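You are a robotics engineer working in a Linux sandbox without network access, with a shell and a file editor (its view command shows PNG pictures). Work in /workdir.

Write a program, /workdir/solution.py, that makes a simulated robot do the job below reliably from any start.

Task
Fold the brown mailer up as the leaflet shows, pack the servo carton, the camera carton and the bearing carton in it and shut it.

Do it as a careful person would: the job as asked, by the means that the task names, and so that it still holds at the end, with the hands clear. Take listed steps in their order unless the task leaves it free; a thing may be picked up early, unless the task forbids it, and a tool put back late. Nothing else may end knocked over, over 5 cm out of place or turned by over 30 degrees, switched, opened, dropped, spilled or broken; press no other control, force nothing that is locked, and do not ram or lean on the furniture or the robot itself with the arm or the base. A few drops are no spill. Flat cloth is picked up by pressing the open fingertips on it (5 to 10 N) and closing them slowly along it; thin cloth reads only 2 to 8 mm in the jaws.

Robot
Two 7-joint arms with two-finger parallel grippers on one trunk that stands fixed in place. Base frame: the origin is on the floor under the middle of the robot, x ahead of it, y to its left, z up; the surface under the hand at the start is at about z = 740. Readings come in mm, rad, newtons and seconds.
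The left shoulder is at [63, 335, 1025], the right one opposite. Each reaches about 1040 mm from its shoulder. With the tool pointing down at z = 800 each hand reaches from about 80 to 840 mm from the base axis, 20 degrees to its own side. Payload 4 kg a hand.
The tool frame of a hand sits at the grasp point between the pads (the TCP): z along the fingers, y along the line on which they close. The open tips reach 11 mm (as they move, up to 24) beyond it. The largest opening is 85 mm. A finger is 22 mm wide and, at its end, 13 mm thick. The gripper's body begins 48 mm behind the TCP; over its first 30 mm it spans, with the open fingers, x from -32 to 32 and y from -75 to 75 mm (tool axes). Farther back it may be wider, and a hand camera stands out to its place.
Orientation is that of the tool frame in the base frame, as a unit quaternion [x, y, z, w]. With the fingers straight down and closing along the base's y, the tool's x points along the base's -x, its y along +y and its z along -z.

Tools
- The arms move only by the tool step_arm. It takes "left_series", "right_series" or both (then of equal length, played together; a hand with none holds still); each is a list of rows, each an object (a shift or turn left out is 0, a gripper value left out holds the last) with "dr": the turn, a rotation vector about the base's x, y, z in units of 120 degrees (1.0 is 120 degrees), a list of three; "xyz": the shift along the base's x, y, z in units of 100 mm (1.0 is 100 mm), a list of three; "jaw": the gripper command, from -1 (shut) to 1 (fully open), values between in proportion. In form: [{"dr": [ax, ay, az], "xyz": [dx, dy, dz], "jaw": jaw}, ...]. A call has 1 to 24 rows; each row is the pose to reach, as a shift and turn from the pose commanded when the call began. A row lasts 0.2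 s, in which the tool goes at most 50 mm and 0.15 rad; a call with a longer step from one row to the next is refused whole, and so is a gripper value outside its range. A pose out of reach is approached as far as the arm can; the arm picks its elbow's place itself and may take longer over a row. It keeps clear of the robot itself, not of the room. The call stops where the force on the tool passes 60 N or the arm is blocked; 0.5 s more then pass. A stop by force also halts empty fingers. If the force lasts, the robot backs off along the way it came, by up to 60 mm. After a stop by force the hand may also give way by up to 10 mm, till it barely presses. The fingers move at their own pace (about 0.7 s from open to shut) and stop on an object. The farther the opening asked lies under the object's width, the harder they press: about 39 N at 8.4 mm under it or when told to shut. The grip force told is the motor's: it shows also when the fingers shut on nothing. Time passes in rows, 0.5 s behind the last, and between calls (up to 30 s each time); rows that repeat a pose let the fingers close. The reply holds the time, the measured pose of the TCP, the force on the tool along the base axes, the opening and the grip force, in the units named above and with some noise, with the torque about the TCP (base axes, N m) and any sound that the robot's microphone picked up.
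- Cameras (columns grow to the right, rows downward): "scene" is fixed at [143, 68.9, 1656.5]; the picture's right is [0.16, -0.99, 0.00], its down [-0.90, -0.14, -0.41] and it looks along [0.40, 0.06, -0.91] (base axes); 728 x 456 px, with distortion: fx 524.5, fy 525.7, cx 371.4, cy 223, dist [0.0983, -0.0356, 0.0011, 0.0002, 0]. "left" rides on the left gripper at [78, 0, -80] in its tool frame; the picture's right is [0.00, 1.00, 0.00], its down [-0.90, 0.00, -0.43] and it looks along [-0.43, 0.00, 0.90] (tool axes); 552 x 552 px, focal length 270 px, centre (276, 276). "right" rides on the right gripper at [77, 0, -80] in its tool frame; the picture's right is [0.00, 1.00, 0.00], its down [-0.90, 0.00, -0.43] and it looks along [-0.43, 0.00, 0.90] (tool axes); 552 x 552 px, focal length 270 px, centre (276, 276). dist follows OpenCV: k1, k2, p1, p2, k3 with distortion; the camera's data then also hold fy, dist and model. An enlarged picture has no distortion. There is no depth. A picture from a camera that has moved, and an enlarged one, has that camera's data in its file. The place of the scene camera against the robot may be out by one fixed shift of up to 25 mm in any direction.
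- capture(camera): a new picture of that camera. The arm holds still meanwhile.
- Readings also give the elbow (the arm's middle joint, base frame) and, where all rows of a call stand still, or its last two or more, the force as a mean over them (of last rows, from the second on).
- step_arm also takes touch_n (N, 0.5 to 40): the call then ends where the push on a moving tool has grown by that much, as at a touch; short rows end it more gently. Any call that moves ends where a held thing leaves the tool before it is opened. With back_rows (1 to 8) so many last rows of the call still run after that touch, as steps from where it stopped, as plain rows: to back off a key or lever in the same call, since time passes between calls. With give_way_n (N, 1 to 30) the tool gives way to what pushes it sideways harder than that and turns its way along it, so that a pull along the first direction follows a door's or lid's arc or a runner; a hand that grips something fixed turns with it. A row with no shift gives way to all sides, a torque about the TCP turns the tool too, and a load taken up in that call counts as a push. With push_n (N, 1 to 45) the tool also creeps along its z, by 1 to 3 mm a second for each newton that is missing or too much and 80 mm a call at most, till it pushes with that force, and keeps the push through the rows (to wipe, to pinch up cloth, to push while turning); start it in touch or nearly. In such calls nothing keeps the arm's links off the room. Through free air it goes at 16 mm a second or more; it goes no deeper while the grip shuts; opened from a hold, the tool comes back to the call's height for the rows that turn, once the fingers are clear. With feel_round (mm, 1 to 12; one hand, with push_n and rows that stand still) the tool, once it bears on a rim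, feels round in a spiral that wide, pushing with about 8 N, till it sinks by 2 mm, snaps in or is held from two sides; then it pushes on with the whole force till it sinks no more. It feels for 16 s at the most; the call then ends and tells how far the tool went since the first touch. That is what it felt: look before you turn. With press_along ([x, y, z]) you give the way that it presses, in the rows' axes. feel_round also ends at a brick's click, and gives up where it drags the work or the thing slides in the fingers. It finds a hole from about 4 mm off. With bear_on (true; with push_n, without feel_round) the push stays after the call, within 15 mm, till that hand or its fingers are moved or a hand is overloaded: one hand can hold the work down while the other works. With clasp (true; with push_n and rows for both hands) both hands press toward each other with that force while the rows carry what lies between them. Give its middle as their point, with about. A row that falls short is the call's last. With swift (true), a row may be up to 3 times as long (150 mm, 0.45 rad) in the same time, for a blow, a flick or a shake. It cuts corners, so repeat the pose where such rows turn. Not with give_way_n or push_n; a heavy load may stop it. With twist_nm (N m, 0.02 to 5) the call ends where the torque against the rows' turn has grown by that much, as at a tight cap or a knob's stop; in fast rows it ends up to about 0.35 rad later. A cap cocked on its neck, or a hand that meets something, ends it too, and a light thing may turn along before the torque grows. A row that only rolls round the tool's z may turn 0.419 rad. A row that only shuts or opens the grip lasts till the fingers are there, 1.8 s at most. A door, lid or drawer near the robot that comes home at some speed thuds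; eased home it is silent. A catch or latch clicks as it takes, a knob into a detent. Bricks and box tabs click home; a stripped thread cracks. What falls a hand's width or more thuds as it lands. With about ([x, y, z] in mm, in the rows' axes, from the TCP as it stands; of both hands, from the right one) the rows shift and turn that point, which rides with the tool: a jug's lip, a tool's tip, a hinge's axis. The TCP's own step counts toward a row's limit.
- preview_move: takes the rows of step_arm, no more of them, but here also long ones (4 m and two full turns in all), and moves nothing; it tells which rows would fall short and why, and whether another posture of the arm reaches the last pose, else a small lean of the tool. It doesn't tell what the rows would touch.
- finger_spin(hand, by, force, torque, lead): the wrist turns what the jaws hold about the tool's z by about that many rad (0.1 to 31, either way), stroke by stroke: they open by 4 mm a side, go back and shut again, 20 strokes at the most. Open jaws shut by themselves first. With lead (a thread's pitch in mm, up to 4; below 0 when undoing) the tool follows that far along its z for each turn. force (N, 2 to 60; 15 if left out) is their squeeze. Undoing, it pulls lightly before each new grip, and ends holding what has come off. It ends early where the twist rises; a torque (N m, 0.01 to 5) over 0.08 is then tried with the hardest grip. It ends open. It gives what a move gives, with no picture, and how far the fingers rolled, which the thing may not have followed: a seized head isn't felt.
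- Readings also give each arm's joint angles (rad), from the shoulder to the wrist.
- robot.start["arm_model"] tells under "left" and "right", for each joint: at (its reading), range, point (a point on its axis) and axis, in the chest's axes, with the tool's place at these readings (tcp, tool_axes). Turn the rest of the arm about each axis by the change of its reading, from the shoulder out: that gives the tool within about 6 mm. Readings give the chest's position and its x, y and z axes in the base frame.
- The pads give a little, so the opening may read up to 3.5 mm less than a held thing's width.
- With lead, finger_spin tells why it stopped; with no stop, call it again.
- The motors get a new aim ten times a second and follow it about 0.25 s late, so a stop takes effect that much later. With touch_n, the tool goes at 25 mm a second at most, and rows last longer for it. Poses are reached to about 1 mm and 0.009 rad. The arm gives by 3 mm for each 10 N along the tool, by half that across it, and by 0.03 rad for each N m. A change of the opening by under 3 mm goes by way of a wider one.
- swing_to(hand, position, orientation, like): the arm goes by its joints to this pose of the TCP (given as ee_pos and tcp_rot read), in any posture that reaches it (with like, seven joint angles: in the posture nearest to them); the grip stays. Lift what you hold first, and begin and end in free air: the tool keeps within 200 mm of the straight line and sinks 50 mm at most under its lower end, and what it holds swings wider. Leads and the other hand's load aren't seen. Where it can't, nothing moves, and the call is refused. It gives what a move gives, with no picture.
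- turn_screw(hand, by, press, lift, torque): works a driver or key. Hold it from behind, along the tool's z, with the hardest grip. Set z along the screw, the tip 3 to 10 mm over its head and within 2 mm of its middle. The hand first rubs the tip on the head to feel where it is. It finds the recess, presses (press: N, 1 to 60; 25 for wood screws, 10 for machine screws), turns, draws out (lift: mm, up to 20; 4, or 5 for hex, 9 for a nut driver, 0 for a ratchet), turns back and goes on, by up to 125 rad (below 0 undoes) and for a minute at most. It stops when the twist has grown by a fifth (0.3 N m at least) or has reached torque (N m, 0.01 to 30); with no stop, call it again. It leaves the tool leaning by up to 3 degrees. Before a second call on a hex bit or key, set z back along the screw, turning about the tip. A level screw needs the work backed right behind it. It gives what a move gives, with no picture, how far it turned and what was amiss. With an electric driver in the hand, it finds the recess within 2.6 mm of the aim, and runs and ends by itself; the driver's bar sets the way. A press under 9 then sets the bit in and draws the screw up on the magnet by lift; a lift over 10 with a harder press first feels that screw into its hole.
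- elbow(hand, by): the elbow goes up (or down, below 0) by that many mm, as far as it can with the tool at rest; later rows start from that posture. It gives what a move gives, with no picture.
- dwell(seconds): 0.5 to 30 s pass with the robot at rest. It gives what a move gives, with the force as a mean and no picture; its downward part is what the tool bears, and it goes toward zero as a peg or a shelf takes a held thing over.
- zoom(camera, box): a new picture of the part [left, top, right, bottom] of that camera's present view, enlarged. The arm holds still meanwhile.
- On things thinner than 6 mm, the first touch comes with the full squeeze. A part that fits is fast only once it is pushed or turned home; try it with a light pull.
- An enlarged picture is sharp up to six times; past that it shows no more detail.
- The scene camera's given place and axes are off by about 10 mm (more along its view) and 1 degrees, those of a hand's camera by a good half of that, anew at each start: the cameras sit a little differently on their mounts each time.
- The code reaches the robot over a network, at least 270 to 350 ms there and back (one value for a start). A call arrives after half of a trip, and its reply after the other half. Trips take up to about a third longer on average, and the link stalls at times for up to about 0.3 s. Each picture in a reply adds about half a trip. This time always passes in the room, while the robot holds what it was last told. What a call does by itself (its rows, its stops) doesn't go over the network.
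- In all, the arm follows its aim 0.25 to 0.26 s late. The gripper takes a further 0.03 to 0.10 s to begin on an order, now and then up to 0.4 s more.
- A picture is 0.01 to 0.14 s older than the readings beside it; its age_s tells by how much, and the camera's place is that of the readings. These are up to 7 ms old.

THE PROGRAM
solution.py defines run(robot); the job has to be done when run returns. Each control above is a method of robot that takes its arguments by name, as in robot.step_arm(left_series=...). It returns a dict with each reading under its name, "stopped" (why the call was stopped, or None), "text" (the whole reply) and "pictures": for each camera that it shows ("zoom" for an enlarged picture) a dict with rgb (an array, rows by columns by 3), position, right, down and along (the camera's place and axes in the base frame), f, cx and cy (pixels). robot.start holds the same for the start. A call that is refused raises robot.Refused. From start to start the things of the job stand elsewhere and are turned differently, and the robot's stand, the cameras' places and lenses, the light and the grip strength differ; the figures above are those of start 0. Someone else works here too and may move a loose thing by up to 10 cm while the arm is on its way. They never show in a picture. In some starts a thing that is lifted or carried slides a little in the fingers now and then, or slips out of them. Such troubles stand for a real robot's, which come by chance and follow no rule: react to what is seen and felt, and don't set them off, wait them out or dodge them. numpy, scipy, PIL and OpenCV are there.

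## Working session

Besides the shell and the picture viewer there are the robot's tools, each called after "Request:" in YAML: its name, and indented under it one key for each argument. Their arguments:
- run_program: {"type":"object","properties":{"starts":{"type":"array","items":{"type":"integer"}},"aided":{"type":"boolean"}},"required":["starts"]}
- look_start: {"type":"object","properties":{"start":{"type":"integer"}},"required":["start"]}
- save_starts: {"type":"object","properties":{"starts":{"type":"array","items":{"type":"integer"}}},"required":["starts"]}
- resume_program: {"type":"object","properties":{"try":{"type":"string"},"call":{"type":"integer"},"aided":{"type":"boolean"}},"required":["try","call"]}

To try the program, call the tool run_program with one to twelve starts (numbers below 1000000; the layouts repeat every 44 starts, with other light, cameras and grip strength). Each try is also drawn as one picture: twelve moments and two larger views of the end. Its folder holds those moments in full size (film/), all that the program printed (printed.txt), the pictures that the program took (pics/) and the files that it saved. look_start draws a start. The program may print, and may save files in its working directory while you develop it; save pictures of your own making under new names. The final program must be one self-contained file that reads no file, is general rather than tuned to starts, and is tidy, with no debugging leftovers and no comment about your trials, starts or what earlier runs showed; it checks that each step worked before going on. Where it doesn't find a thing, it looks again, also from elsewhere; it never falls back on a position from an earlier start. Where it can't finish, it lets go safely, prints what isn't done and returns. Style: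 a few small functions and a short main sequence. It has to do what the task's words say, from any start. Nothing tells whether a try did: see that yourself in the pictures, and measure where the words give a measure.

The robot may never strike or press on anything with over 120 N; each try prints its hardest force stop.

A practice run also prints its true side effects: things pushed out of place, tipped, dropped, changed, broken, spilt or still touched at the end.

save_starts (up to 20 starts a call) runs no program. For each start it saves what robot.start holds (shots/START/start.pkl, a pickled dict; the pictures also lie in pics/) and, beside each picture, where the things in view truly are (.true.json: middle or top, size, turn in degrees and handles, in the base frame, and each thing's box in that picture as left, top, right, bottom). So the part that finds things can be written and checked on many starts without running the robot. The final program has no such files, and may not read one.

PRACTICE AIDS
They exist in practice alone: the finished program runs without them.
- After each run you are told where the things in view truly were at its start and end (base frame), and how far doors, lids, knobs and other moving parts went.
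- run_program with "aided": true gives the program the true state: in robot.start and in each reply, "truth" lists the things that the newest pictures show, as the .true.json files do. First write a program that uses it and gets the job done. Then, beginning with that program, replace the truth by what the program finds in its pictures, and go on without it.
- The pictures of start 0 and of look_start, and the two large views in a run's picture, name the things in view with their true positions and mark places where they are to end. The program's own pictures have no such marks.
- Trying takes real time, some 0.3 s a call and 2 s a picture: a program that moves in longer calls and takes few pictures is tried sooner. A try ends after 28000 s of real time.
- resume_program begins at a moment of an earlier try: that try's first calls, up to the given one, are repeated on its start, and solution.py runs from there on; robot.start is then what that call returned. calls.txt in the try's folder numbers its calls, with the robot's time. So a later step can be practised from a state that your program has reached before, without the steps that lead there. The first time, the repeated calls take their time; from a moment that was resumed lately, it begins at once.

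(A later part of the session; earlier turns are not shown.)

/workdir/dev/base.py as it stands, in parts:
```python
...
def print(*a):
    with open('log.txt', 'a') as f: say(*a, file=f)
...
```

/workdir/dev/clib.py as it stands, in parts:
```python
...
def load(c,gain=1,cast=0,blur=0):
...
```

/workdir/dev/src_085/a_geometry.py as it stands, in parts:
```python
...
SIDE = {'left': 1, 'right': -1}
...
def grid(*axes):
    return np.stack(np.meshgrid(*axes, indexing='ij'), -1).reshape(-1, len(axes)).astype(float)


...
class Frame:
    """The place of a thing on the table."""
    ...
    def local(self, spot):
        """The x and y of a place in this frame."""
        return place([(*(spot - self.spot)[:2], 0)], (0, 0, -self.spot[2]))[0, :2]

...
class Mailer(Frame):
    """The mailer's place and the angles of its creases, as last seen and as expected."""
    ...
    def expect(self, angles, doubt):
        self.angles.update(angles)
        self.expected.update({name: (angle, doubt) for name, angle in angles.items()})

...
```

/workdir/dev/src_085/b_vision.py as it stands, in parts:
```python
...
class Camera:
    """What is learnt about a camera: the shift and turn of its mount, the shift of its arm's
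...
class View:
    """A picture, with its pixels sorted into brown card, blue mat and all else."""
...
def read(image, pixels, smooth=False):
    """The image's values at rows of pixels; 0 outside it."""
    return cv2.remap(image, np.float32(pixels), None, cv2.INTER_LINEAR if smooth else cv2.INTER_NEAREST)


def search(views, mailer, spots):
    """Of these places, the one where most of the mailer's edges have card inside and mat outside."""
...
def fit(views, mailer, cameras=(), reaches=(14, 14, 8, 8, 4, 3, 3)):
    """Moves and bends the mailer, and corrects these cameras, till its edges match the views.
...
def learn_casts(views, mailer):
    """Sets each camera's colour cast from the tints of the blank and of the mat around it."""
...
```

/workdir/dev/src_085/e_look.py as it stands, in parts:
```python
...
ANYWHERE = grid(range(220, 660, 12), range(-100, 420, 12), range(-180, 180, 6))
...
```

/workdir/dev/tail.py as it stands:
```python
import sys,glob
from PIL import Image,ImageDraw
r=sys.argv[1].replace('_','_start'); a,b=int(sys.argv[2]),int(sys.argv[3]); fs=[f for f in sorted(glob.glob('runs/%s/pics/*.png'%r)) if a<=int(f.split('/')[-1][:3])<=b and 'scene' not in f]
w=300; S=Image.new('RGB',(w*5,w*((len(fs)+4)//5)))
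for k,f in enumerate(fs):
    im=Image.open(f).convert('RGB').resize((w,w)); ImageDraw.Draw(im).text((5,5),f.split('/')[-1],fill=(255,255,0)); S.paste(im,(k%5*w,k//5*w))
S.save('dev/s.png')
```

```bash
cd /workdir && cut -c1-260 runs/087_start747/log.txt | head -n 50; dev/J 087_start747 571 590; python3 dev/tail.py 087_747 0 700; ls runs/087_start747/pics | grep png
```

```text
#571 STEP 25 square_ends right t=1254 06:03:17
#571 TEXT clock: 1254.5
left_ee_pos: [462.9, 295.5, 787.5]
left_tcp_rot: [0.638, 0.754, -0.1, 0.119]
left_wrist_force: [-0.1, -0.6, -0.2]
left_mean force: [0.28, -0.06, -0.48]
left_still pressing with: 30
left_moment: [0.0, -0.02, 0.0]
left_opening: 40.6
left_grip_force: 0.1
left_joint angles: [-0.878, 1.094, -1.227, 2.012, 1.059, 0.81, -2.597]
left_elbow: [290.6, 621.2, 1226.9]
right_ee_pos: [513.4, -31.7, 903.5]
right_tcp_rot: [-0.078, 0.993, 0.086, -0.002]
right_wrist_force: [-0.2, -0.1, 0.6]
right_mean force: [-0.01, -0.19, -0.05]
right_moment: [-0.03, -0.02, -0.01]
right_opening: 0.0
right_grip_force: 22.0
right_joint angles: [-0.122, 1.115, -1.456, 1.435, 1.035, 1.368, 2.03]
right_elbow: [430.8, -387.6, 1214.6]
left joints allow a turn about the tool's z of: [5.934, -2.443]
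chest position: [0.1, -0.0, 1024.9]
chest axes: [[1.0, 0.0, 0.0], [0.0, 1.0, 0.0], [0.0, 0.0, 1.0]]
#571 AT [-15 101  25] F[0 0 0] [ -15 -218  140] F[0 0 0] [494.1 190.5   9.1]
#574   fit 1 m 0.99 d 0.4 [493.8 192.5   8.6] err [-2.2  1.5  0.6] 
#574 AT [-16  99  25] F[0 0 0] [ -13 -220  140] F[0 0 0] [493.8 192.5   8.6]
#575 FAILED the left hand has slipped off the mailer [-17  98  51] F[1 0 0] [ -13 -220  140] F[0 0 0] [ -51.   60.  -73.  115.   57.   49. -147.] [ -7.  64. -83.  82.  59.  78. 116.]
#589   fit 1 m 1.09 d 0.6 [493.5 192.5   8.5] err [-2.5  1.5  0.5] 
#592   fit 1 m 1.07 d 0.6 [493.3 193.1   8.5] err [-2.7  2.1  0.5] 
#599   fit 1 m 1.12 d 0.2 [495.8 192.    8.5] err [-0.2  1.   0.5] 
#614   fit 1 m 1.09 d 0.2 [496.6 191.    8.4] err [-0.4  1.   0.4] 
#614   fit 1 m 1.09 d 0.2 [496.6 191.1   8.4] err [-0.4  1.1  0.4] 
#614  confirm lid 91 | Fr 89/89 Ba 91/88 Li 91/91 Tu 89/88 LFE 90/90 LO 90/90 LR 84/85 LI 95/95 RFE 89/88 RW 90/90 RO 90/90 RR 83/85 RI 96/95
#616 held-stop
#619 END t=1372 06:05:05
#575 | [-17 98 51] F[1 0 0] | [-13 -220 140] F[0 0 0] 
#576 | [-16 98 50] F[0 0 0] | [-13 -220 140] F[0 0 0] 
#577 | [-17 113 99] F[0 1 0] | [-13 -220 140] F[1 0 0] 
#578 | [-17 114 110] F[-1 0 0] | [-13 -220 140] F[0 0 -1] 
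#579 | swing | [-17 113 109] F[0 0 1] | [-13 -220 140] F[0 0 0] 
#580 | [-84 292 280] F[0 0 0] | [-13 -220 140] F[0 -1 0] 
#581 | [-84 291 280] F[0 0 0] | [-13 -220 141] F[0 0 0] 
#582 | [-84 291 280] F[0 0 0] | [-11 -226 192] F[-1 0 0] 
#583 | [-84 291 280] F[0 0 0] | [-167 -276 280] F[0 0 0] 
#584 | [-84 291 280] F[0 0 0] | [-21 -222 139] F[0 0 0] 
#585 | [-20 218 141] F[-1 0 0] | [-21 -222 140] F[0 -1 0] 
#586 | swing | [-20 218 141] F[0 1 0] | [-21 -222 140] F[-1 0 2] 
#587 | [-25 220 140] F[1 0 0] | [-21 -222 140] F[0 0 0] 
#588 | [-23 107 100] F[-1 0 0] | [-21 -222 140] F[-1 0 0] 
#590 | [-22 93 69] F[0 -1 -1] | [-20 -222 140] F[0 0 0] 
648_right.png
649_left.png
650_scene.png
665_left.png
668_left.png
675_right.png
690_right.png
691_scene.png
```

View /workdir/dev/s.png

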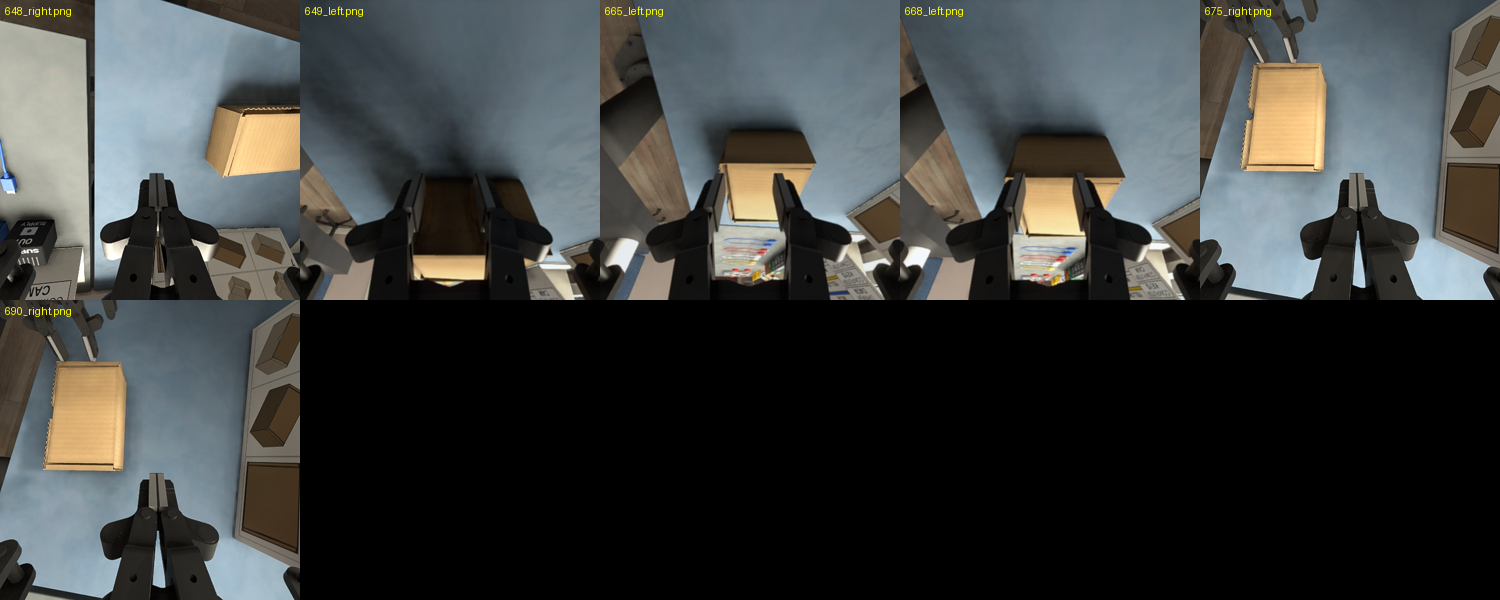

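```bash
cd /workdir && export OMP_NUM_THREADS=1 OPENBLAS_NUM_THREADS=1 && cat > dev/ridge.py <<'E'
import sys, glob, json, os, numpy as np
from PIL import Image
from multiprocessing import Pool
src=''.join(open(f).read() for f in sorted(glob.glob('/workdir/dev/src/*.py'))); exec(src)
np.set_printoptions(precision=1, suppress=True, linewidth=200)
def pic(f):
    j=json.load(open(f[:-4]+'.json')); return j
if __name__=='__main__':
    print(open('/workdir/runs/085_start747/pics/630_left.json').read()[:600])
E
python3 dev/ridge.py; sed -n 1,30p dev/chk.py; sed -n 1,25p dev/clib.py
```

```text
{"position": [451.7, 388.5, 883.1], "right": [0.9876, 0.1565, -0.0011], "down": [0.1142, -0.7165, 0.6882], "along": [0.1069, -0.6798, -0.7255], "f": 270.4, "cx": 276.0, "cy": 276.0, "age_s": 0.036}
"""chk RUN: the last look into the open box and the last look at the shut box, for each start."""
import sys,glob,json,cv2,numpy as np
from PIL import Image
tiles=[]
for d in sorted(glob.glob('/workdir/runs/%s_*'%sys.argv[1]),key=lambda d:int(d.split('start')[1])):
    fs=sorted(glob.glob(d+'/pics/*_right.png')); ps=[json.load(open(f[:-4]+'.json')) for f in fs]
    over=[f for f,p in zip(fs,ps) if p['position'][2]>1040 and p['along'][1]>.2][-1]
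    a=np.array(Image.open(over).convert('RGB'))[60:280,80:330]; b=cv2.resize(np.array(Image.open(fs[-1]).convert('RGB'))[60:390,0:375],(250,220),interpolation=cv2.INTER_AREA)
    t=np.hstack([a,b]).copy(); t=np.uint8(255*(t/255)**.75); cv2.putText(t,d.split('start')[1],(4,18),0,.6,(255,255,0),2); tiles.append(t)
tiles+=[tiles[0]*0]*(-len(tiles)%3)
Image.fromarray(np.vstack([np.hstack(tiles[k:k+3]) for k in range(0,len(tiles),3)])).save('/workdir/dev/s.png')
exec(open('dev/ov.py').read().split("if __name__")[0])
DATA=pickle.load(open('dev/cdata.pk','rb'))
def load(c,gain=1,cast=0,blur=0):
    p=json.load(open(c['f'][:-4]+'.json')); im=np.array(Image.open(c['f']).convert('RGB'))
    if gain!=1 or cast or blur:
        im=np.float32(im)
        if blur: im=cv2.GaussianBlur(im,(0,0),blur)
        im=np.uint8((im*gain*np.exp(vec(cast/2,0,-cast/2))).clip(0,255))
    p['rgb']=im
    for k in ('position','right','down','along'): p[k]=np.array(p[k])
    cam=Camera(); cam.error,cam.cast=c['err'],float(c['cast']+cast)
    return View(p,cam),Mailer(*c['spot'],c['angles'])
```

```bash
cd /workdir && export OMP_NUM_THREADS=1 OPENBLAS_NUM_THREADS=1 && cat > dev/ridge.py <<'E'
import sys, glob, json, os, numpy as np
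from PIL import Image
from multiprocessing import Pool
src=''.join(open(f).read() for f in sorted(glob.glob('/workdir/dev/src/*.py'))); exec(src)
np.set_printoptions(precision=1, suppress=True, linewidth=200)
def load(f, cams):
    p=json.load(open(f[:-4]+'.json')); p['rgb']=np.array(Image.open(f).convert('RGB'))
    for k in ('position','right','down','along'): p[k]=np.array(p[k])
    return View(p, cams[f[:-4].split('_')[-1]])
SHUT={'front':89,'back':88,'lid':91,'tuck':88,'left wing':90,'right wing':90}
for s in SIDE: SHUT|={f'{s} {k}':v for k,v in {'front ear': 90, 'back ear': 90, 'outer': 90, 'ridge': 85, 'inner': 95}.items()}
def one(d):
    fs=sorted(glob.glob(d+'/pics/*.png')); cams={k:Camera() for k in ('left','right','scene')}
    views=[load(f,cams) for f in fs[3:10]]
    m=Mailer(0,0,0); m.spot=search(views[0:1]+views[2::3],m,ANYWHERE)
    fit(views,m,list(cams.values()),(24, 20, 14, 14, 8, 8, 4, 3, 3)); learn_casts(views,m)
    # the two left pictures after the last-but-one scene picture, and the right picture before it
    sc=[k for k,f in enumerate(fs) if 'scene' in f][-2]
    r=load(fs[sc-1],cams); m=Mailer(0,0,0); m.expect(SHUT,1); m.expect({'front':86,'back':85},3)
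    m.spot=search([r],m,grid(range(420,540,6),range(60,280,6),range(0,24,3))); fit([r],m); fit([r],m); ref=m.spot.copy(); ang=dict(m.angles)
    out=[]
    for f in fs[sc+1:sc+3]:
        if 'left' not in f: continue
        v=load(f,cams); q=fit([v],m); out.append((f[-12:-9],q,np.r_[Frame(*ref).local(m.spot),m.spot[2]-ref[2]]))
    return os.path.basename(d),out
if __name__=='__main__':
    with Pool(6) as p:
        for d,out in p.map(one,sorted(glob.glob('/workdir/runs/08[2-5]_*'))):
            print(d,*['%s m%.2f d%.1f %s'%(f,*q,e) for f,q,e in out])
E
time python3 dev/ridge.py
```

```text
082_start101 589 m1.13 d1.3 [-1.3 -0.5 -0. ] 593 m1.25 d1.3 [-0.1 -1.7 -0. ]
082_start173 632 m1.35 d0.5 [-1.3  0.6 -0. ] 635 m1.28 d0.7 [-1.4  0.4  0.1]
082_start23 658 m1.23 d0.5 [-1.1 -0.6  0.1] 661 m1.36 d0.6 [-1.4 -0.5  0.1]
082_start460 639 m1.09 d0.4 [-0.7  0.8 -0. ] 642 m1.14 d0.4 [-0.6  1.   0.1]
082_start537 637 m1.07 d0.5 [-0.8 -0.4 -0.1] 640 m1.20 d0.6 [-0.6 -0.6 -0.1]
082_start565 625 m1.04 d0.5 [-1.4 -0.9 -0.1] 628 m1.14 d0.5 [-1.5 -1.  -0. ]
082_start570 666 m1.27 d0.4 [-0.9  0.1  0.1] 669 m1.20 d0.4 [-1.5  0.4  0. ]
082_start600 650 m1.17 d0.4 [-0.7  0.2 -0.1] 653 m1.22 d0.5 [-0.4  0.2  0. ]
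082_start603 604 m1.16 d0.5 [-1.6  1.  -0.1] 607 m1.45 d0.5 [-1.4  1.  -0. ]
082_start608 629 m1.09 d0.6 [-0.6 -0.   0. ] 632 m1.58 d0.7 [-0.5  0.1  0.2]
082_start611 606 m1.15 d0.5 [-1.6  1.5 -0.1] 609 m1.20 d0.5 [-1.6  1.5  0.3]
082_start7 637 m1.03 d0.4 [-1.4  0.5  0. ] 640 m1.11 d0.4 [-1.5  0.6  0. ]
083_start704 630 m1.31 d0.6 [-1.4  0.5 -0.1] 633 m1.53 d0.6 [-1.4  0.7  0. ]
083_start706 617 m1.15 d0.6 [-0.7  0.5 -0.1] 620 m1.16 d0.6 [0.3 0.  0.3]
083_start708 635 m1.11 d0.5 [-1.6 -0.9 -0.1] 638 m1.06 d0.5 [-1.  -0.7  0.1]
083_start710 634 m1.11 d1.0 [-0.5  0.5  0.1] 637 m1.58 d0.7 [-0.6  0.6  0.1]
083_start712 670 m1.11 d0.4 [-1.4  0.  -0.1] 673 m1.06 d0.5 [-0.8  0.3  0. ]
083_start714 647 m1.06 d0.4 [-0.7  0.2 -0. ] 650 m1.18 d0.5 [-0.8  0.2 -0. ]
083_start716 636 m1.18 d0.4 [-1.   0.  -0.2] 639 m1.25 d0.5 [-0.8  0.2 -0.2]
083_start718 639 m1.25 d0.4 [-1.3 -0.2 -0.2] 642 m1.23 d0.5 [-1.3  0.1 -0. ]
083_start720 607 m1.11 d0.4 [-1.4  1.2 -0. ] 610 m1.15 d0.4 [-1.1  1.1  0.1]
083_start722 615 m1.20 d0.4 [-0.9  0.8 -0.1] 618 m1.26 d0.4 [-0.4  0.8  0. ]
083_start726 616 m1.14 d0.5 [-0.2 -0.3 -0. ] 619 m1.08 d0.5 [-0.3 -0.1 -0.1]
083_start728 636 m1.20 d0.7 [-0.  -0.1 -0. ] 639 m1.83 d0.7 [-0.3  0.1  0. ]
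084_start705 601 m1.23 d0.6 [-0.7 -1.  -0. ] 604 m1.28 d0.8 [-0.4 -1.6  0.2]
084_start707 616 m1.21 d0.4 [-1.7  0.9 -0.1] 619 m1.18 d0.5 [-1.4  0.9  0. ]
084_start709 634 m1.21 d0.4 [-0.8 -0.5 -0.2] 637 m0.80 d0.5 [-0.2  0.2  0.1]
084_start715 596 m1.57 d1.1 [-0.4  0.7 -0.1] 599 m1.69 d0.8 [-0.6  1.1  0. ]
084_start719 626 m1.18 d0.6 [-1.7 -0.1 -0. ] 629 m1.31 d0.8 [-1.4  0.  -0. ]
084_start721 621 m1.02 d0.6 [-1.6  0.6 -0.2] 624 m1.05 d0.7 [-1.   0.4  0.1]
084_start723 628 m1.24 d0.5 [-0.9  0.9 -0.1] 631 m1.72 d0.5 [-0.6  0.5 -0. ]
084_start725 588 m1.06 d0.5 [-1.7  0.7 -0.1] 591 m1.09 d0.5 [-1.6  0.8 -0. ]
084_start729 642 m1.21 d0.4 [-0.9  0.1 -0.1] 645 m1.39 d0.5 [-0.7  0.1  0.2]
084_start730 621 m1.27 d0.4 [-0.9 -0.4 -0.1] 624 m1.21 d0.4 [-0.8 -0.2  0. ]
084_start731 608 m1.02 d0.4 [-1.2  0.2 -0.1] 611 m1.07 d0.5 [-1.   0.1 -0. ]
084_start733 603 m1.24 d0.5 [-0.8 -0.1  0. ] 606 m1.09 d0.6 [-1.5  0.5  0.1]
085_start713 644 m1.22 d0.5 [-1.1 -0.3 -0.3] 647 m1.15 d0.4 [-0.6 -0.1 -0. ]
085_start724 643 m1.22 d0.5 [-0.5 -1.1 -0. ] 646 m1.67 d0.7 [-0.7  0.2 -0. ]
085_start732 627 m1.16 d0.5 [-0.8 -0.2  0.1] 630 m1.27 d0.6 [-0.6 -0.6  0.1]
085_start734 678 m1.07 d0.4 [-1.  -0.4 -0.2] 681 m1.04 d0.5 [-0.5 -0.5 -0.1]
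085_start736 611 m1.27 d0.4 [-0.8 -0.3 -0. ] 614 m1.46 d0.4 [-0.2 -0.4  0.1]
085_start737 626 m1.47 d0.4 [-1.2  0.4  0. ] 629 m1.30 d0.5 [-1.   0.3  0.3]
085_start738 608 m1.20 d0.5 [-0.5  1.1 -0. ] 611 m1.24 d0.5 [-0.5  1.2  0.1]
085_start739 626 m1.25 d0.5 [-0.9  1.5 -0.1] 629 m1.21 d0.5 [-0.6  1.   0.2]
085_start742 619 m1.08 d0.8 [-1.1  0.1 -0.1] 622 m1.29 d0.7 [-0.5  0.4  0.3]
085_start744 602 m1.02 d0.4 [-0.5  1.3 -0.2] 605 m1.02 d0.4 [-0.1  1.1  0.1]
085_start746 618 m1.01 d0.8 [-1.   0.1 -0.1] 621 m1.22 d0.8 [-1.7  1.   0.1]
085_start747 627 m1.30 d0.5 [-0.7 -0.9  0.1] 630 m1.03 d0.9 [-0.4 -0.8  0. ]
real	2m51.196s
user	4m38.876s
sys	0m59.190s
```

```bash
cd /workdir && dev/mk final && cp solution.py dev/final_088.py && diff solution.py dev/final_081.py; ls runs shots | sed 's/.*start//' | grep -E '^[0-9]+$' | sort -n | uniq | awk '$1>=740' | tr '\n' ' '; echo; grep -nE "truth|open\(|pickle|import " solution.py
```

```text
1550 lines 06:10
651d650
<                 self.let_go()
1473,1474d1471
< 
< 
742 744 746 747 
6:import contextlib
7:import itertools
8:import re
10:import cv2
11:import numpy as np
12:from scipy.spatial.transform import Rotation
```

Request:
run_program:
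  starts: [835,793,797,802,807,811,815,819,823,827,829,833]

```text
start 835: the program ran to its end; ended at 1482 s after 661 calls; force stops 0; side effects: none; picture: runs/088_start835/film.png
truly, at the start (base frame, mm): brown mailer middle [438.0, 196.0, 741.0], turned -77.0 degrees; servo carton middle [563.0, -21.0, 750.0], turned -115.0 degrees; brown mailer inside top [442.0, 197.0, 742.0], turned -77.0 degrees; camera carton middle [697.0, 122.0, 748.0], turned -16.0 degrees; bearing carton middle [671.0, 11.0, 748.0], turned -73.0 degrees; brown mailer right inner wall middle [481.0, 18.0, 741.0], turned to -0.0 degrees (shut 90.0, open 0.0); brown mailer right wall top middle [473.0, 49.0, 741.0], turned to -0.0 degrees (shut 90.0, open 0.0); brown mailer left back ear middle [492.0, 318.0, 741.0], turned to 0.0 degrees (shut 90.0, open 0.0); brown mailer left lid wing middle [573.0, 330.0, 741.0], turned to 0.0 degrees (shut 90.0, open 0.0); brown mailer right outer wall middle [466.0, 81.0, 741.0], turned to -0.0 degrees (shut 90.0, open 0.0); brown mailer right front ear middle [385.0, 73.0, 741.0], turned to -0.0 degrees (shut 90.0, open 0.0); brown mailer left wall top middle [404.0, 342.0, 741.0], turned to -0.0 degrees (shut 90.0, open 0.0); brown mailer left outer wall middle [411.0, 310.0, 741.0], turned to -0.0 degrees (shut 90.0, open 0.0); brown mailer left inner wall middle [396.0, 374.0, 741.0], turned to -0.0 degrees (shut 90.0, open 0.0); brown mailer back wall middle [518.0, 214.0, 741.0], turned to -0.0 degrees (shut 90.0, open 0.0); brown mailer right back ear middle [541.0, 110.0, 741.0], turned to 0.0 degrees (shut 90.0, open 0.0)
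truly, at the end (base frame, mm): brown mailer middle [500.0, 197.0, 741.0], turned -81.0 degrees; pin cap middle [445.0, 568.0, 752.0], turned 90.0 degrees; brown mailer left wall top middle [487.0, 280.0, 802.0], turned to 84.5 degrees (shut 90.0, open 0.0); pin cap middle [510.0, 568.0, 752.0], turned 90.0 degrees; claw link middle [445.0, 645.0, 757.0], turned -90.0 degrees; brown mailer left front ear middle [459.0, 276.0, 769.0], turned to 89.5 degrees (shut 90.0, open 0.0); brown mailer left outer wall middle [487.0, 283.0, 772.0], turned to 89.6 degrees (shut 90.0, open 0.0); brown mailer left lid wing middle [490.0, 273.0, 778.0], turned to 91.7 degrees (shut 90.0, open 0.0); brown mailer left inner wall middle [487.0, 277.0, 773.0], turned to 94.8 degrees (shut 90.0, open 0.0); brown mailer right wall top middle [512.0, 113.0, 802.0], turned to 84.9 degrees (shut 90.0, open 0.0); brown mailer right front ear middle [484.0, 109.0, 769.0], turned to 89.5 degrees (shut 90.0, open 0.0); gear arm middle [510.0, 645.0, 757.0], turned -90.0 degrees; brown mailer right outer wall middle [512.0, 110.0, 772.0], turned to 89.6 degrees (shut 90.0, open 0.0); blue lead middle [521.0, -265.0, 742.0]; brown mailer right lid wing middle [513.0, 121.0, 778.0], turned to 92.3 degrees (shut 90.0, open 0.0); brown mailer right inner wall middle [512.0, 116.0, 773.0], turned to 94.4 degrees (shut 90.0, open 0.0)
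truly, parts that move: brown mailer right inner wall turns from 90 (shut) to 0 (open) degrees: -0 at the start, -0 to 127 on the way, 94.4 at the end; brown mailer right wall top turns from 90 (shut) to 0 (open) degrees: -0 at the start, -3.2 to 89.7 on the way, 84.9 at the end; brown mailer left back ear turns from 90 (shut) to 0 (open) degrees: 0 at the start, -1 to 152.7 on the way, 90.7 at the end; brown mailer left lid wing turns from 90 (shut) to 0 (open) degrees: 0 at the start, 0 to 166.3 on the way, 91.7 at the end; brown mailer right outer wall turns from 90 (shut) to 0 (open) degrees: -0 at the start, -1.8 to 90.6 on the way, 89.6 at the end; brown mailer right front ear turns from 90 (shut) to 0 (open) degrees: -0 at the start, -11.8 to 147.6 on the way, 89.5 at the end; brown mailer left wall top turns from 90 (shut) to 0 (open) degrees: -0 at the start, -2.4 to 87.2 on the way, 84.5 at the end; brown mailer left outer wall turns from 90 (shut) to 0 (open) degrees: -0 at the start, -0.1 to 90.7 on the way, 89.6 at the end
raise_front: the front crease stands at 0 degrees
The mailer is folded, packed and shut.

start 793: the program ran to its end; ended at 1245 s after 580 calls; force stops 1, the hardest at 60 N; side effects: none; picture: runs/088_start793/film.png
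truly, at the start (base frame, mm): brown mailer middle [362.0, 41.0, 741.0], turned -60.0 degrees; servo carton middle [616.0, -171.0, 750.0], turned -77.0 degrees; brown mailer inside top [365.0, 43.0, 742.0], turned -60.0 degrees; camera carton middle [364.0, -217.0, 748.0], turned 135.0 degrees; bearing carton middle [640.0, -253.0, 748.0], turned 41.0 degrees; brown mailer lid middle [501.0, 122.0, 741.0], turned to -0.0 degrees (shut 90.0, open 0.0); brown mailer right lid wing middle [552.0, 36.0, 741.0], turned to 0.0 degrees (shut 90.0, open 0.0); brown mailer tuck flap middle [568.0, 160.0, 741.0], turned to -0.0 degrees (shut 90.0, open 0.0); blue plug middle [529.0, -435.0, 745.0], turned -90.0 degrees; brown mailer back wall middle [432.0, 82.0, 741.0], turned to -0.0 degrees (shut 90.0, open 0.0); brown mailer right back ear middle [484.0, -11.0, 741.0], turned to 0.0 degrees (shut 90.0, open 0.0); brown mailer left lid wing middle [452.0, 208.0, 741.0], turned to 0.0 degrees (shut 90.0, open 0.0); blue plug middle [529.0, -495.0, 745.0], turned -90.0 degrees; blue lead middle [421.0, -465.0, 742.0]; brown mailer left back ear middle [377.0, 173.0, 741.0], turned to 0.0 degrees (shut 90.0, open 0.0); leaflet middle [800.0, 31.0, 873.0], turned -87.0 degrees
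truly, at the end (base frame, mm): brown mailer middle [474.0, 103.0, 741.0], turned -79.0 degrees; claw link middle [345.0, 445.0, 757.0], turned -90.0 degrees; gear arm middle [410.0, 445.0, 757.0], turned -90.0 degrees; brown mailer right wall top middle [491.0, 20.0, 802.0], turned to 86.3 degrees (shut 90.0, open 0.0); pin cap middle [345.0, 368.0, 752.0], turned 90.0 degrees; brown mailer right front ear middle [463.0, 15.0, 770.0], turned to 89.4 degrees (shut 90.0, open 0.0); pin cap middle [410.0, 368.0, 752.0], turned 90.0 degrees; parts board middle [460.0, 420.0, 747.0], turned -90.0 degrees; brown mailer right lid wing middle [491.0, 28.0, 778.0], turned to 89.7 degrees (shut 90.0, open 0.0); brown mailer right outer wall middle [492.0, 18.0, 772.0], turned to 89.6 degrees (shut 90.0, open 0.0); brown mailer right inner wall middle [490.0, 24.0, 773.0], turned to 93.0 degrees (shut 90.0, open 0.0); right claw finger middle [532.0, 462.0, 764.0], turned -90.0 degrees; brown mailer lid middle [475.0, 103.0, 800.0], turned to 91.6 degrees (shut 90.0, open 0.0); brown mailer front wall middle [424.0, 93.0, 771.0], turned to 90.0 degrees (shut 90.0, open 0.0); brown mailer tuck flap middle [426.0, 94.0, 771.0], turned to 87.9 degrees (shut 90.0, open 0.0); gear cover middle [538.0, 378.0, 756.0], turned -90.0 degrees
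truly, parts that move: brown mailer lid turns from 90 (shut) to 0 (open) degrees: -0 at the start, -0 to 91.7 on the way, 91.6 at the end; brown mailer right lid wing turns from 90 (shut) to 0 (open) degrees: 0 at the start, 0 to 163.3 on the way, 89.7 at the end; brown mailer tuck flap turns from 90 (shut) to 0 (open) degrees: -0 at the start, -35.5 to 114 on the way, 87.9 at the end; brown mailer back wall turns from 90 (shut) to 0 (open) degrees: -0 at the start, -0.1 to 92.4 on the way, 90.4 at the end; brown mailer right back ear turns from 90 (shut) to 0 (open) degrees: 0 at the start, -8 to 147.1 on the way, 89.5 at the end; brown mailer left lid wing turns from 90 (shut) to 0 (open) degrees: 0 at the start, 0 to 161.4 on the way, 89 at the end; brown mailer left back ear turns from 90 (shut) to 0 (open) degrees: 0 at the start, -1 to 144.1 on the way, 91.1 at the end; brown mailer right front ear turns from 90 (shut) to 0 (open) degrees: -0 at the start, -8.2 to 150 on the way, 89.4 at the end
The mailer is folded, packed and shut.

start 797: the program ran to its end; ended at 1339 s after 624 calls; force stops 1, the hardest at 60 N; side effects: none; picture: runs/088_start797/film.png
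truly, at the start (base frame, mm): brown mailer middle [410.0, 283.0, 741.0], turned -107.0 degrees; servo carton middle [442.0, -26.0, 750.0], turned -147.0 degrees; brown mailer inside top [413.0, 282.0, 742.0], turned -107.0 degrees; camera carton middle [710.0, -7.0, 748.0], turned 25.0 degrees; bearing carton middle [563.0, 28.0, 748.0], turned -55.0 degrees; brown mailer left wall top middle [453.0, 427.0, 741.0], turned to -0.0 degrees (shut 90.0, open 0.0); brown mailer left outer wall middle [444.0, 396.0, 741.0], turned to -0.0 degrees (shut 90.0, open 0.0); brown mailer left inner wall middle [462.0, 458.0, 741.0], turned to -0.0 degrees (shut 90.0, open 0.0); brown mailer right inner wall middle [357.0, 108.0, 741.0], turned to -0.0 degrees (shut 90.0, open 0.0); brown mailer left back ear middle [517.0, 362.0, 741.0], turned to 0.0 degrees (shut 90.0, open 0.0); blue plug middle [529.0, -235.0, 745.0], turned -90.0 degrees; brown mailer left front ear middle [364.0, 408.0, 741.0], turned to -0.0 degrees (shut 90.0, open 0.0); brown mailer right lid wing middle [536.0, 141.0, 741.0], turned to 0.0 degrees (shut 90.0, open 0.0); brown mailer right back ear middle [455.0, 158.0, 741.0], turned to 0.0 degrees (shut 90.0, open 0.0); brown mailer right wall top middle [366.0, 139.0, 741.0], turned to -0.0 degrees (shut 90.0, open 0.0); blue lead middle [421.0, -265.0, 742.0]
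truly, at the end (base frame, mm): brown mailer middle [496.0, 191.0, 741.0], turned -82.0 degrees; pin cap middle [345.0, 568.0, 752.0], turned 90.0 degrees; pin cap middle [410.0, 568.0, 752.0], turned 90.0 degrees; brown mailer left wall top middle [484.0, 275.0, 802.0], turned to 86.7 degrees (shut 90.0, open 0.0); claw link middle [345.0, 645.0, 757.0], turned -90.0 degrees; gear arm middle [410.0, 645.0, 757.0], turned -90.0 degrees; blue lead middle [421.0, -265.0, 742.0]; parts board middle [460.0, 620.0, 747.0], turned -90.0 degrees; brown mailer right wall top middle [507.0, 108.0, 802.0], turned to 86.5 degrees (shut 90.0, open 0.0); brown mailer left front ear middle [455.0, 271.0, 770.0], turned to 89.4 degrees (shut 90.0, open 0.0); gear cover middle [538.0, 578.0, 756.0], turned -90.0 degrees; brown mailer left outer wall middle [484.0, 278.0, 772.0], turned to 89.6 degrees (shut 90.0, open 0.0); brown mailer left lid wing middle [486.0, 267.0, 778.0], turned to 91.4 degrees (shut 90.0, open 0.0); brown mailer left inner wall middle [485.0, 272.0, 773.0], turned to 92.6 degrees (shut 90.0, open 0.0); brown mailer right front ear middle [478.0, 104.0, 770.0], turned to 89.4 degrees (shut 90.0, open 0.0); blue plug middle [529.0, -235.0, 745.0], turned -90.0 degrees
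truly, parts that move: brown mailer left wall top turns from 90 (shut) to 0 (open) degrees: -0 at the start, -3.1 to 87.5 on the way, 86.7 at the end; brown mailer left outer wall turns from 90 (shut) to 0 (open) degrees: -0 at the start, -0.1 to 90.5 on the way, 89.6 at the end; brown mailer left inner wall turns from 90 (shut) to 0 (open) degrees: -0 at the start, -0 to 124.3 on the way, 92.6 at the end; brown mailer right inner wall turns from 90 (shut) to 0 (open) degrees: -0 at the start, -0 to 123.7 on the way, 92.8 at the end; brown mailer left back ear turns from 90 (shut) to 0 (open) degrees: 0 at the start, -1 to 145.5 on the way, 91 at the end; brown mailer left front ear turns from 90 (shut) to 0 (open) degrees: -0 at the start, -6.6 to 147.1 on the way, 89.4 at the end; brown mailer right lid wing turns from 90 (shut) to 0 (open) degrees: 0 at the start, 0 to 164.9 on the way, 90.6 at the end; brown mailer right back ear turns from 90 (shut) to 0 (open) degrees: 0 at the start, -8.8 to 146 on the way, 89.4 at the end
The mailer is folded, packed and shut.

start 802: the program ran to its end; ended at 1473 s after 657 calls; force stops 0; side effects: none; picture: runs/088_start802/film.png
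truly, at the start (base frame, mm): brown mailer middle [310.0, 168.0, 741.0], turned -88.0 degrees; servo carton middle [544.0, 12.0, 750.0], turned 102.0 degrees; brown mailer inside top [314.0, 169.0, 742.0], turned -88.0 degrees; camera carton middle [411.0, -66.0, 748.0], turned -138.0 degrees; bearing carton middle [492.0, -67.0, 748.0], turned 83.0 degrees; brown mailer right lid wing middle [476.0, 76.0, 741.0], turned to 0.0 degrees (shut 90.0, open 0.0); blue plug middle [478.0, -285.0, 745.0], turned -90.0 degrees; brown mailer left lid wing middle [468.0, 275.0, 741.0], turned to 0.0 degrees (shut 90.0, open 0.0); brown mailer right back ear middle [394.0, 65.0, 741.0], turned to 0.0 degrees (shut 90.0, open 0.0); brown mailer left back ear middle [385.0, 278.0, 741.0], turned to 0.0 degrees (shut 90.0, open 0.0); gear cover middle [488.0, 528.0, 756.0], turned -90.0 degrees; brown mailer right inner wall middle [317.0, -14.0, 741.0], turned to -0.0 degrees (shut 90.0, open 0.0); brown mailer tuck flap middle [548.0, 178.0, 741.0], turned to -0.0 degrees (shut 90.0, open 0.0); leaflet middle [769.0, 243.0, 873.0], turned -94.0 degrees; brown mailer lid middle [471.0, 175.0, 741.0], turned to -0.0 degrees (shut 90.0, open 0.0); blue plug middle [478.0, -345.0, 745.0], turned -90.0 degrees
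truly, at the end (base frame, mm): brown mailer middle [497.0, 193.0, 741.0], turned -83.0 degrees; pin cap middle [360.0, 518.0, 752.0], turned 90.0 degrees; pin cap middle [295.0, 518.0, 752.0], turned 90.0 degrees; gear arm middle [360.0, 595.0, 757.0], turned -90.0 degrees; gear cover middle [488.0, 528.0, 756.0], turned -90.0 degrees; parts board middle [410.0, 570.0, 747.0], turned -90.0 degrees; claw link middle [295.0, 595.0, 757.0], turned -90.0 degrees; brown mailer left wall top middle [486.0, 277.0, 802.0], turned to 84.5 degrees (shut 90.0, open 0.0); right claw finger middle [482.0, 612.0, 764.0], turned -90.0 degrees; brown mailer right wall top middle [508.0, 109.0, 802.0], turned to 84.2 degrees (shut 90.0, open 0.0); brown mailer left outer wall middle [486.0, 280.0, 772.0], turned to 89.6 degrees (shut 90.0, open 0.0); brown mailer left lid wing middle [489.0, 269.0, 778.0], turned to 92.6 degrees (shut 90.0, open 0.0); brown mailer left inner wall middle [487.0, 273.0, 773.0], turned to 94.7 degrees (shut 90.0, open 0.0); brown mailer right front ear middle [479.0, 106.0, 770.0], turned to 89.5 degrees (shut 90.0, open 0.0); blue plug middle [478.0, -285.0, 745.0], turned -90.0 degrees; brown mailer right outer wall middle [508.0, 106.0, 772.0], turned to 89.6 degrees (shut 90.0, open 0.0)
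truly, parts that move: brown mailer right lid wing turns from 90 (shut) to 0 (open) degrees: 0 at the start, 0 to 164.4 on the way, 92.1 at the end; brown mailer left lid wing turns from 90 (shut) to 0 (open) degrees: 0 at the start, 0 to 165.2 on the way, 92.6 at the end; brown mailer right back ear turns from 90 (shut) to 0 (open) degrees: 0 at the start, -8 to 152.6 on the way, 89.5 at the end; brown mailer left back ear turns from 90 (shut) to 0 (open) degrees: 0 at the start, -0.9 to 152.1 on the way, 90.1 at the end; brown mailer right inner wall turns from 90 (shut) to 0 (open) degrees: -0 at the start, -0 to 127.1 on the way, 95.1 at the end; brown mailer tuck flap turns from 90 (shut) to 0 (open) degrees: -0 at the start, -36.8 to 115.2 on the way, 87.7 at the end; brown mailer lid turns from 90 (shut) to 0 (open) degrees: -0 at the start, -1.5 to 91.9 on the way, 91.8 at the end; brown mailer left inner wall turns from 90 (shut) to 0 (open) degrees: -0 at the start, -0 to 124 on the way, 94.7 at the end
slide_aside: the mailer has been moved
The mailer is folded, packed and shut.

start 807: the program ran to its end; ended at 1370 s after 625 calls; force stops 0; side effects: none; picture: runs/088_start807/film.png
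truly, at the start (base frame, mm): brown mailer middle [545.0, 146.0, 741.0], turned -24.0 degrees; servo carton middle [550.0, -118.0, 750.0], turned -84.0 degrees; brown mailer inside top [546.0, 149.0, 742.0], turned -24.0 degrees; camera carton middle [618.0, -87.0, 748.0], turned -5.0 degrees; bearing carton middle [673.0, -156.0, 748.0], turned -165.0 degrees; brown mailer left back ear middle [480.0, 262.0, 741.0], turned to 0.0 degrees (shut 90.0, open 0.0); brown mailer left outer wall middle [437.0, 194.0, 741.0], turned to -0.0 degrees (shut 90.0, open 0.0); brown mailer left wall top middle [407.0, 208.0, 741.0], turned to -0.0 degrees (shut 90.0, open 0.0); brown mailer back wall middle [578.0, 220.0, 741.0], turned to -0.0 degrees (shut 90.0, open 0.0); brown mailer left lid wing middle [521.0, 334.0, 741.0], turned to 0.0 degrees (shut 90.0, open 0.0); brown mailer left inner wall middle [378.0, 221.0, 741.0], turned to -0.0 degrees (shut 90.0, open 0.0); brown mailer lid middle [611.0, 293.0, 741.0], turned to -0.0 degrees (shut 90.0, open 0.0); brown mailer left front ear middle [414.0, 117.0, 741.0], turned to -0.0 degrees (shut 90.0, open 0.0); brown mailer front wall middle [511.0, 72.0, 741.0], turned to 0.0 degrees (shut 90.0, open 0.0); brown mailer tuck flap middle [643.0, 363.0, 741.0], turned to -0.0 degrees (shut 90.0, open 0.0); brown mailer right back ear middle [675.0, 174.0, 741.0], turned to 0.0 degrees (shut 90.0, open 0.0)
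truly, at the end (base frame, mm): brown mailer middle [470.0, 141.0, 741.0], turned -79.0 degrees; pin cap middle [395.0, 468.0, 752.0], turned 90.0 degrees; claw link middle [395.0, 545.0, 757.0], turned -90.0 degrees; pin cap middle [460.0, 468.0, 752.0], turned 90.0 degrees; gear arm middle [460.0, 545.0, 757.0], turned -90.0 degrees; brown mailer right wall top middle [487.0, 58.0, 802.0], turned to 86.9 degrees (shut 90.0, open 0.0); brown mailer right front ear middle [458.0, 53.0, 770.0], turned to 89.4 degrees (shut 90.0, open 0.0); parts board middle [510.0, 520.0, 747.0], turned -90.0 degrees; brown mailer right outer wall middle [487.0, 56.0, 772.0], turned to 89.6 degrees (shut 90.0, open 0.0); brown mailer right lid wing middle [485.0, 68.0, 778.0], turned to 95.7 degrees (shut 90.0, open 0.0); brown mailer right inner wall middle [486.0, 62.0, 773.0], turned to 92.4 degrees (shut 90.0, open 0.0); brown mailer left wall top middle [454.0, 224.0, 802.0], turned to 85.4 degrees (shut 90.0, open 0.0); brown mailer lid middle [470.0, 141.0, 801.0], turned to 90.3 degrees (shut 90.0, open 0.0); gear cover middle [588.0, 478.0, 756.0], turned -90.0 degrees; brown mailer tuck flap middle [422.0, 132.0, 772.0], turned to 89.3 degrees (shut 90.0, open 0.0); brown mailer front wall middle [420.0, 131.0, 771.0], turned to 89.3 degrees (shut 90.0, open 0.0)
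truly, parts that move: brown mailer left back ear turns from 90 (shut) to 0 (open) degrees: 0 at the start, -1.1 to 150.3 on the way, 90.9 at the end; brown mailer left outer wall turns from 90 (shut) to 0 (open) degrees: -0 at the start, -0 to 90.6 on the way, 89.6 at the end; brown mailer left wall top turns from 90 (shut) to 0 (open) degrees: -0 at the start, -2.9 to 87.9 on the way, 85.4 at the end; brown mailer back wall turns from 90 (shut) to 0 (open) degrees: -0 at the start, -0.1 to 92 on the way, 91 at the end; brown mailer left lid wing turns from 90 (shut) to 0 (open) degrees: 0 at the start, 0 to 164.7 on the way, 90.9 at the end; brown mailer left inner wall turns from 90 (shut) to 0 (open) degrees: -0 at the start, -0 to 124.5 on the way, 93.8 at the end; brown mailer lid turns from 90 (shut) to 0 (open) degrees: -0 at the start, -0.4 to 90.6 on the way, 90.3 at the end; brown mailer left front ear turns from 90 (shut) to 0 (open) degrees: -0 at the start, -11.9 to 148 on the way, 89.4 at the end
The mailer is folded, packed and shut.

start 811: the program ran to its end; ended at 1379 s after 643 calls; force stops 0; side effects: none; picture: runs/088_start811/film.png
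truly, at the start (base frame, mm): brown mailer middle [354.0, 90.0, 741.0], turned -100.0 degrees; servo carton middle [397.0, -186.0, 750.0], turned -77.0 degrees; brown mailer inside top [358.0, 89.0, 742.0], turned -100.0 degrees; camera carton middle [445.0, -92.0, 748.0], turned -118.0 degrees; bearing carton middle [601.0, -111.0, 748.0], turned -147.0 degrees; brown mailer left lid wing middle [532.0, 159.0, 741.0], turned to 0.0 degrees (shut 90.0, open 0.0); brown mailer left back ear middle [452.0, 181.0, 741.0], turned to 0.0 degrees (shut 90.0, open 0.0); brown mailer lid middle [513.0, 61.0, 741.0], turned to -0.0 degrees (shut 90.0, open 0.0); brown mailer back wall middle [435.0, 75.0, 741.0], turned to -0.0 degrees (shut 90.0, open 0.0); leaflet middle [752.0, 168.0, 873.0], turned -93.0 degrees; brown mailer tuck flap middle [589.0, 47.0, 741.0], turned to -0.0 degrees (shut 90.0, open 0.0); brown mailer left outer wall middle [376.0, 206.0, 741.0], turned to -0.0 degrees (shut 90.0, open 0.0); brown mailer left wall top middle [382.0, 238.0, 741.0], turned to -0.0 degrees (shut 90.0, open 0.0); brown mailer left inner wall middle [387.0, 270.0, 741.0], turned to -0.0 degrees (shut 90.0, open 0.0); brown mailer right lid wing middle [496.0, -37.0, 741.0], turned to 0.0 degrees (shut 90.0, open 0.0); brown mailer right back ear middle [414.0, -29.0, 741.0], turned to 0.0 degrees (shut 90.0, open 0.0)
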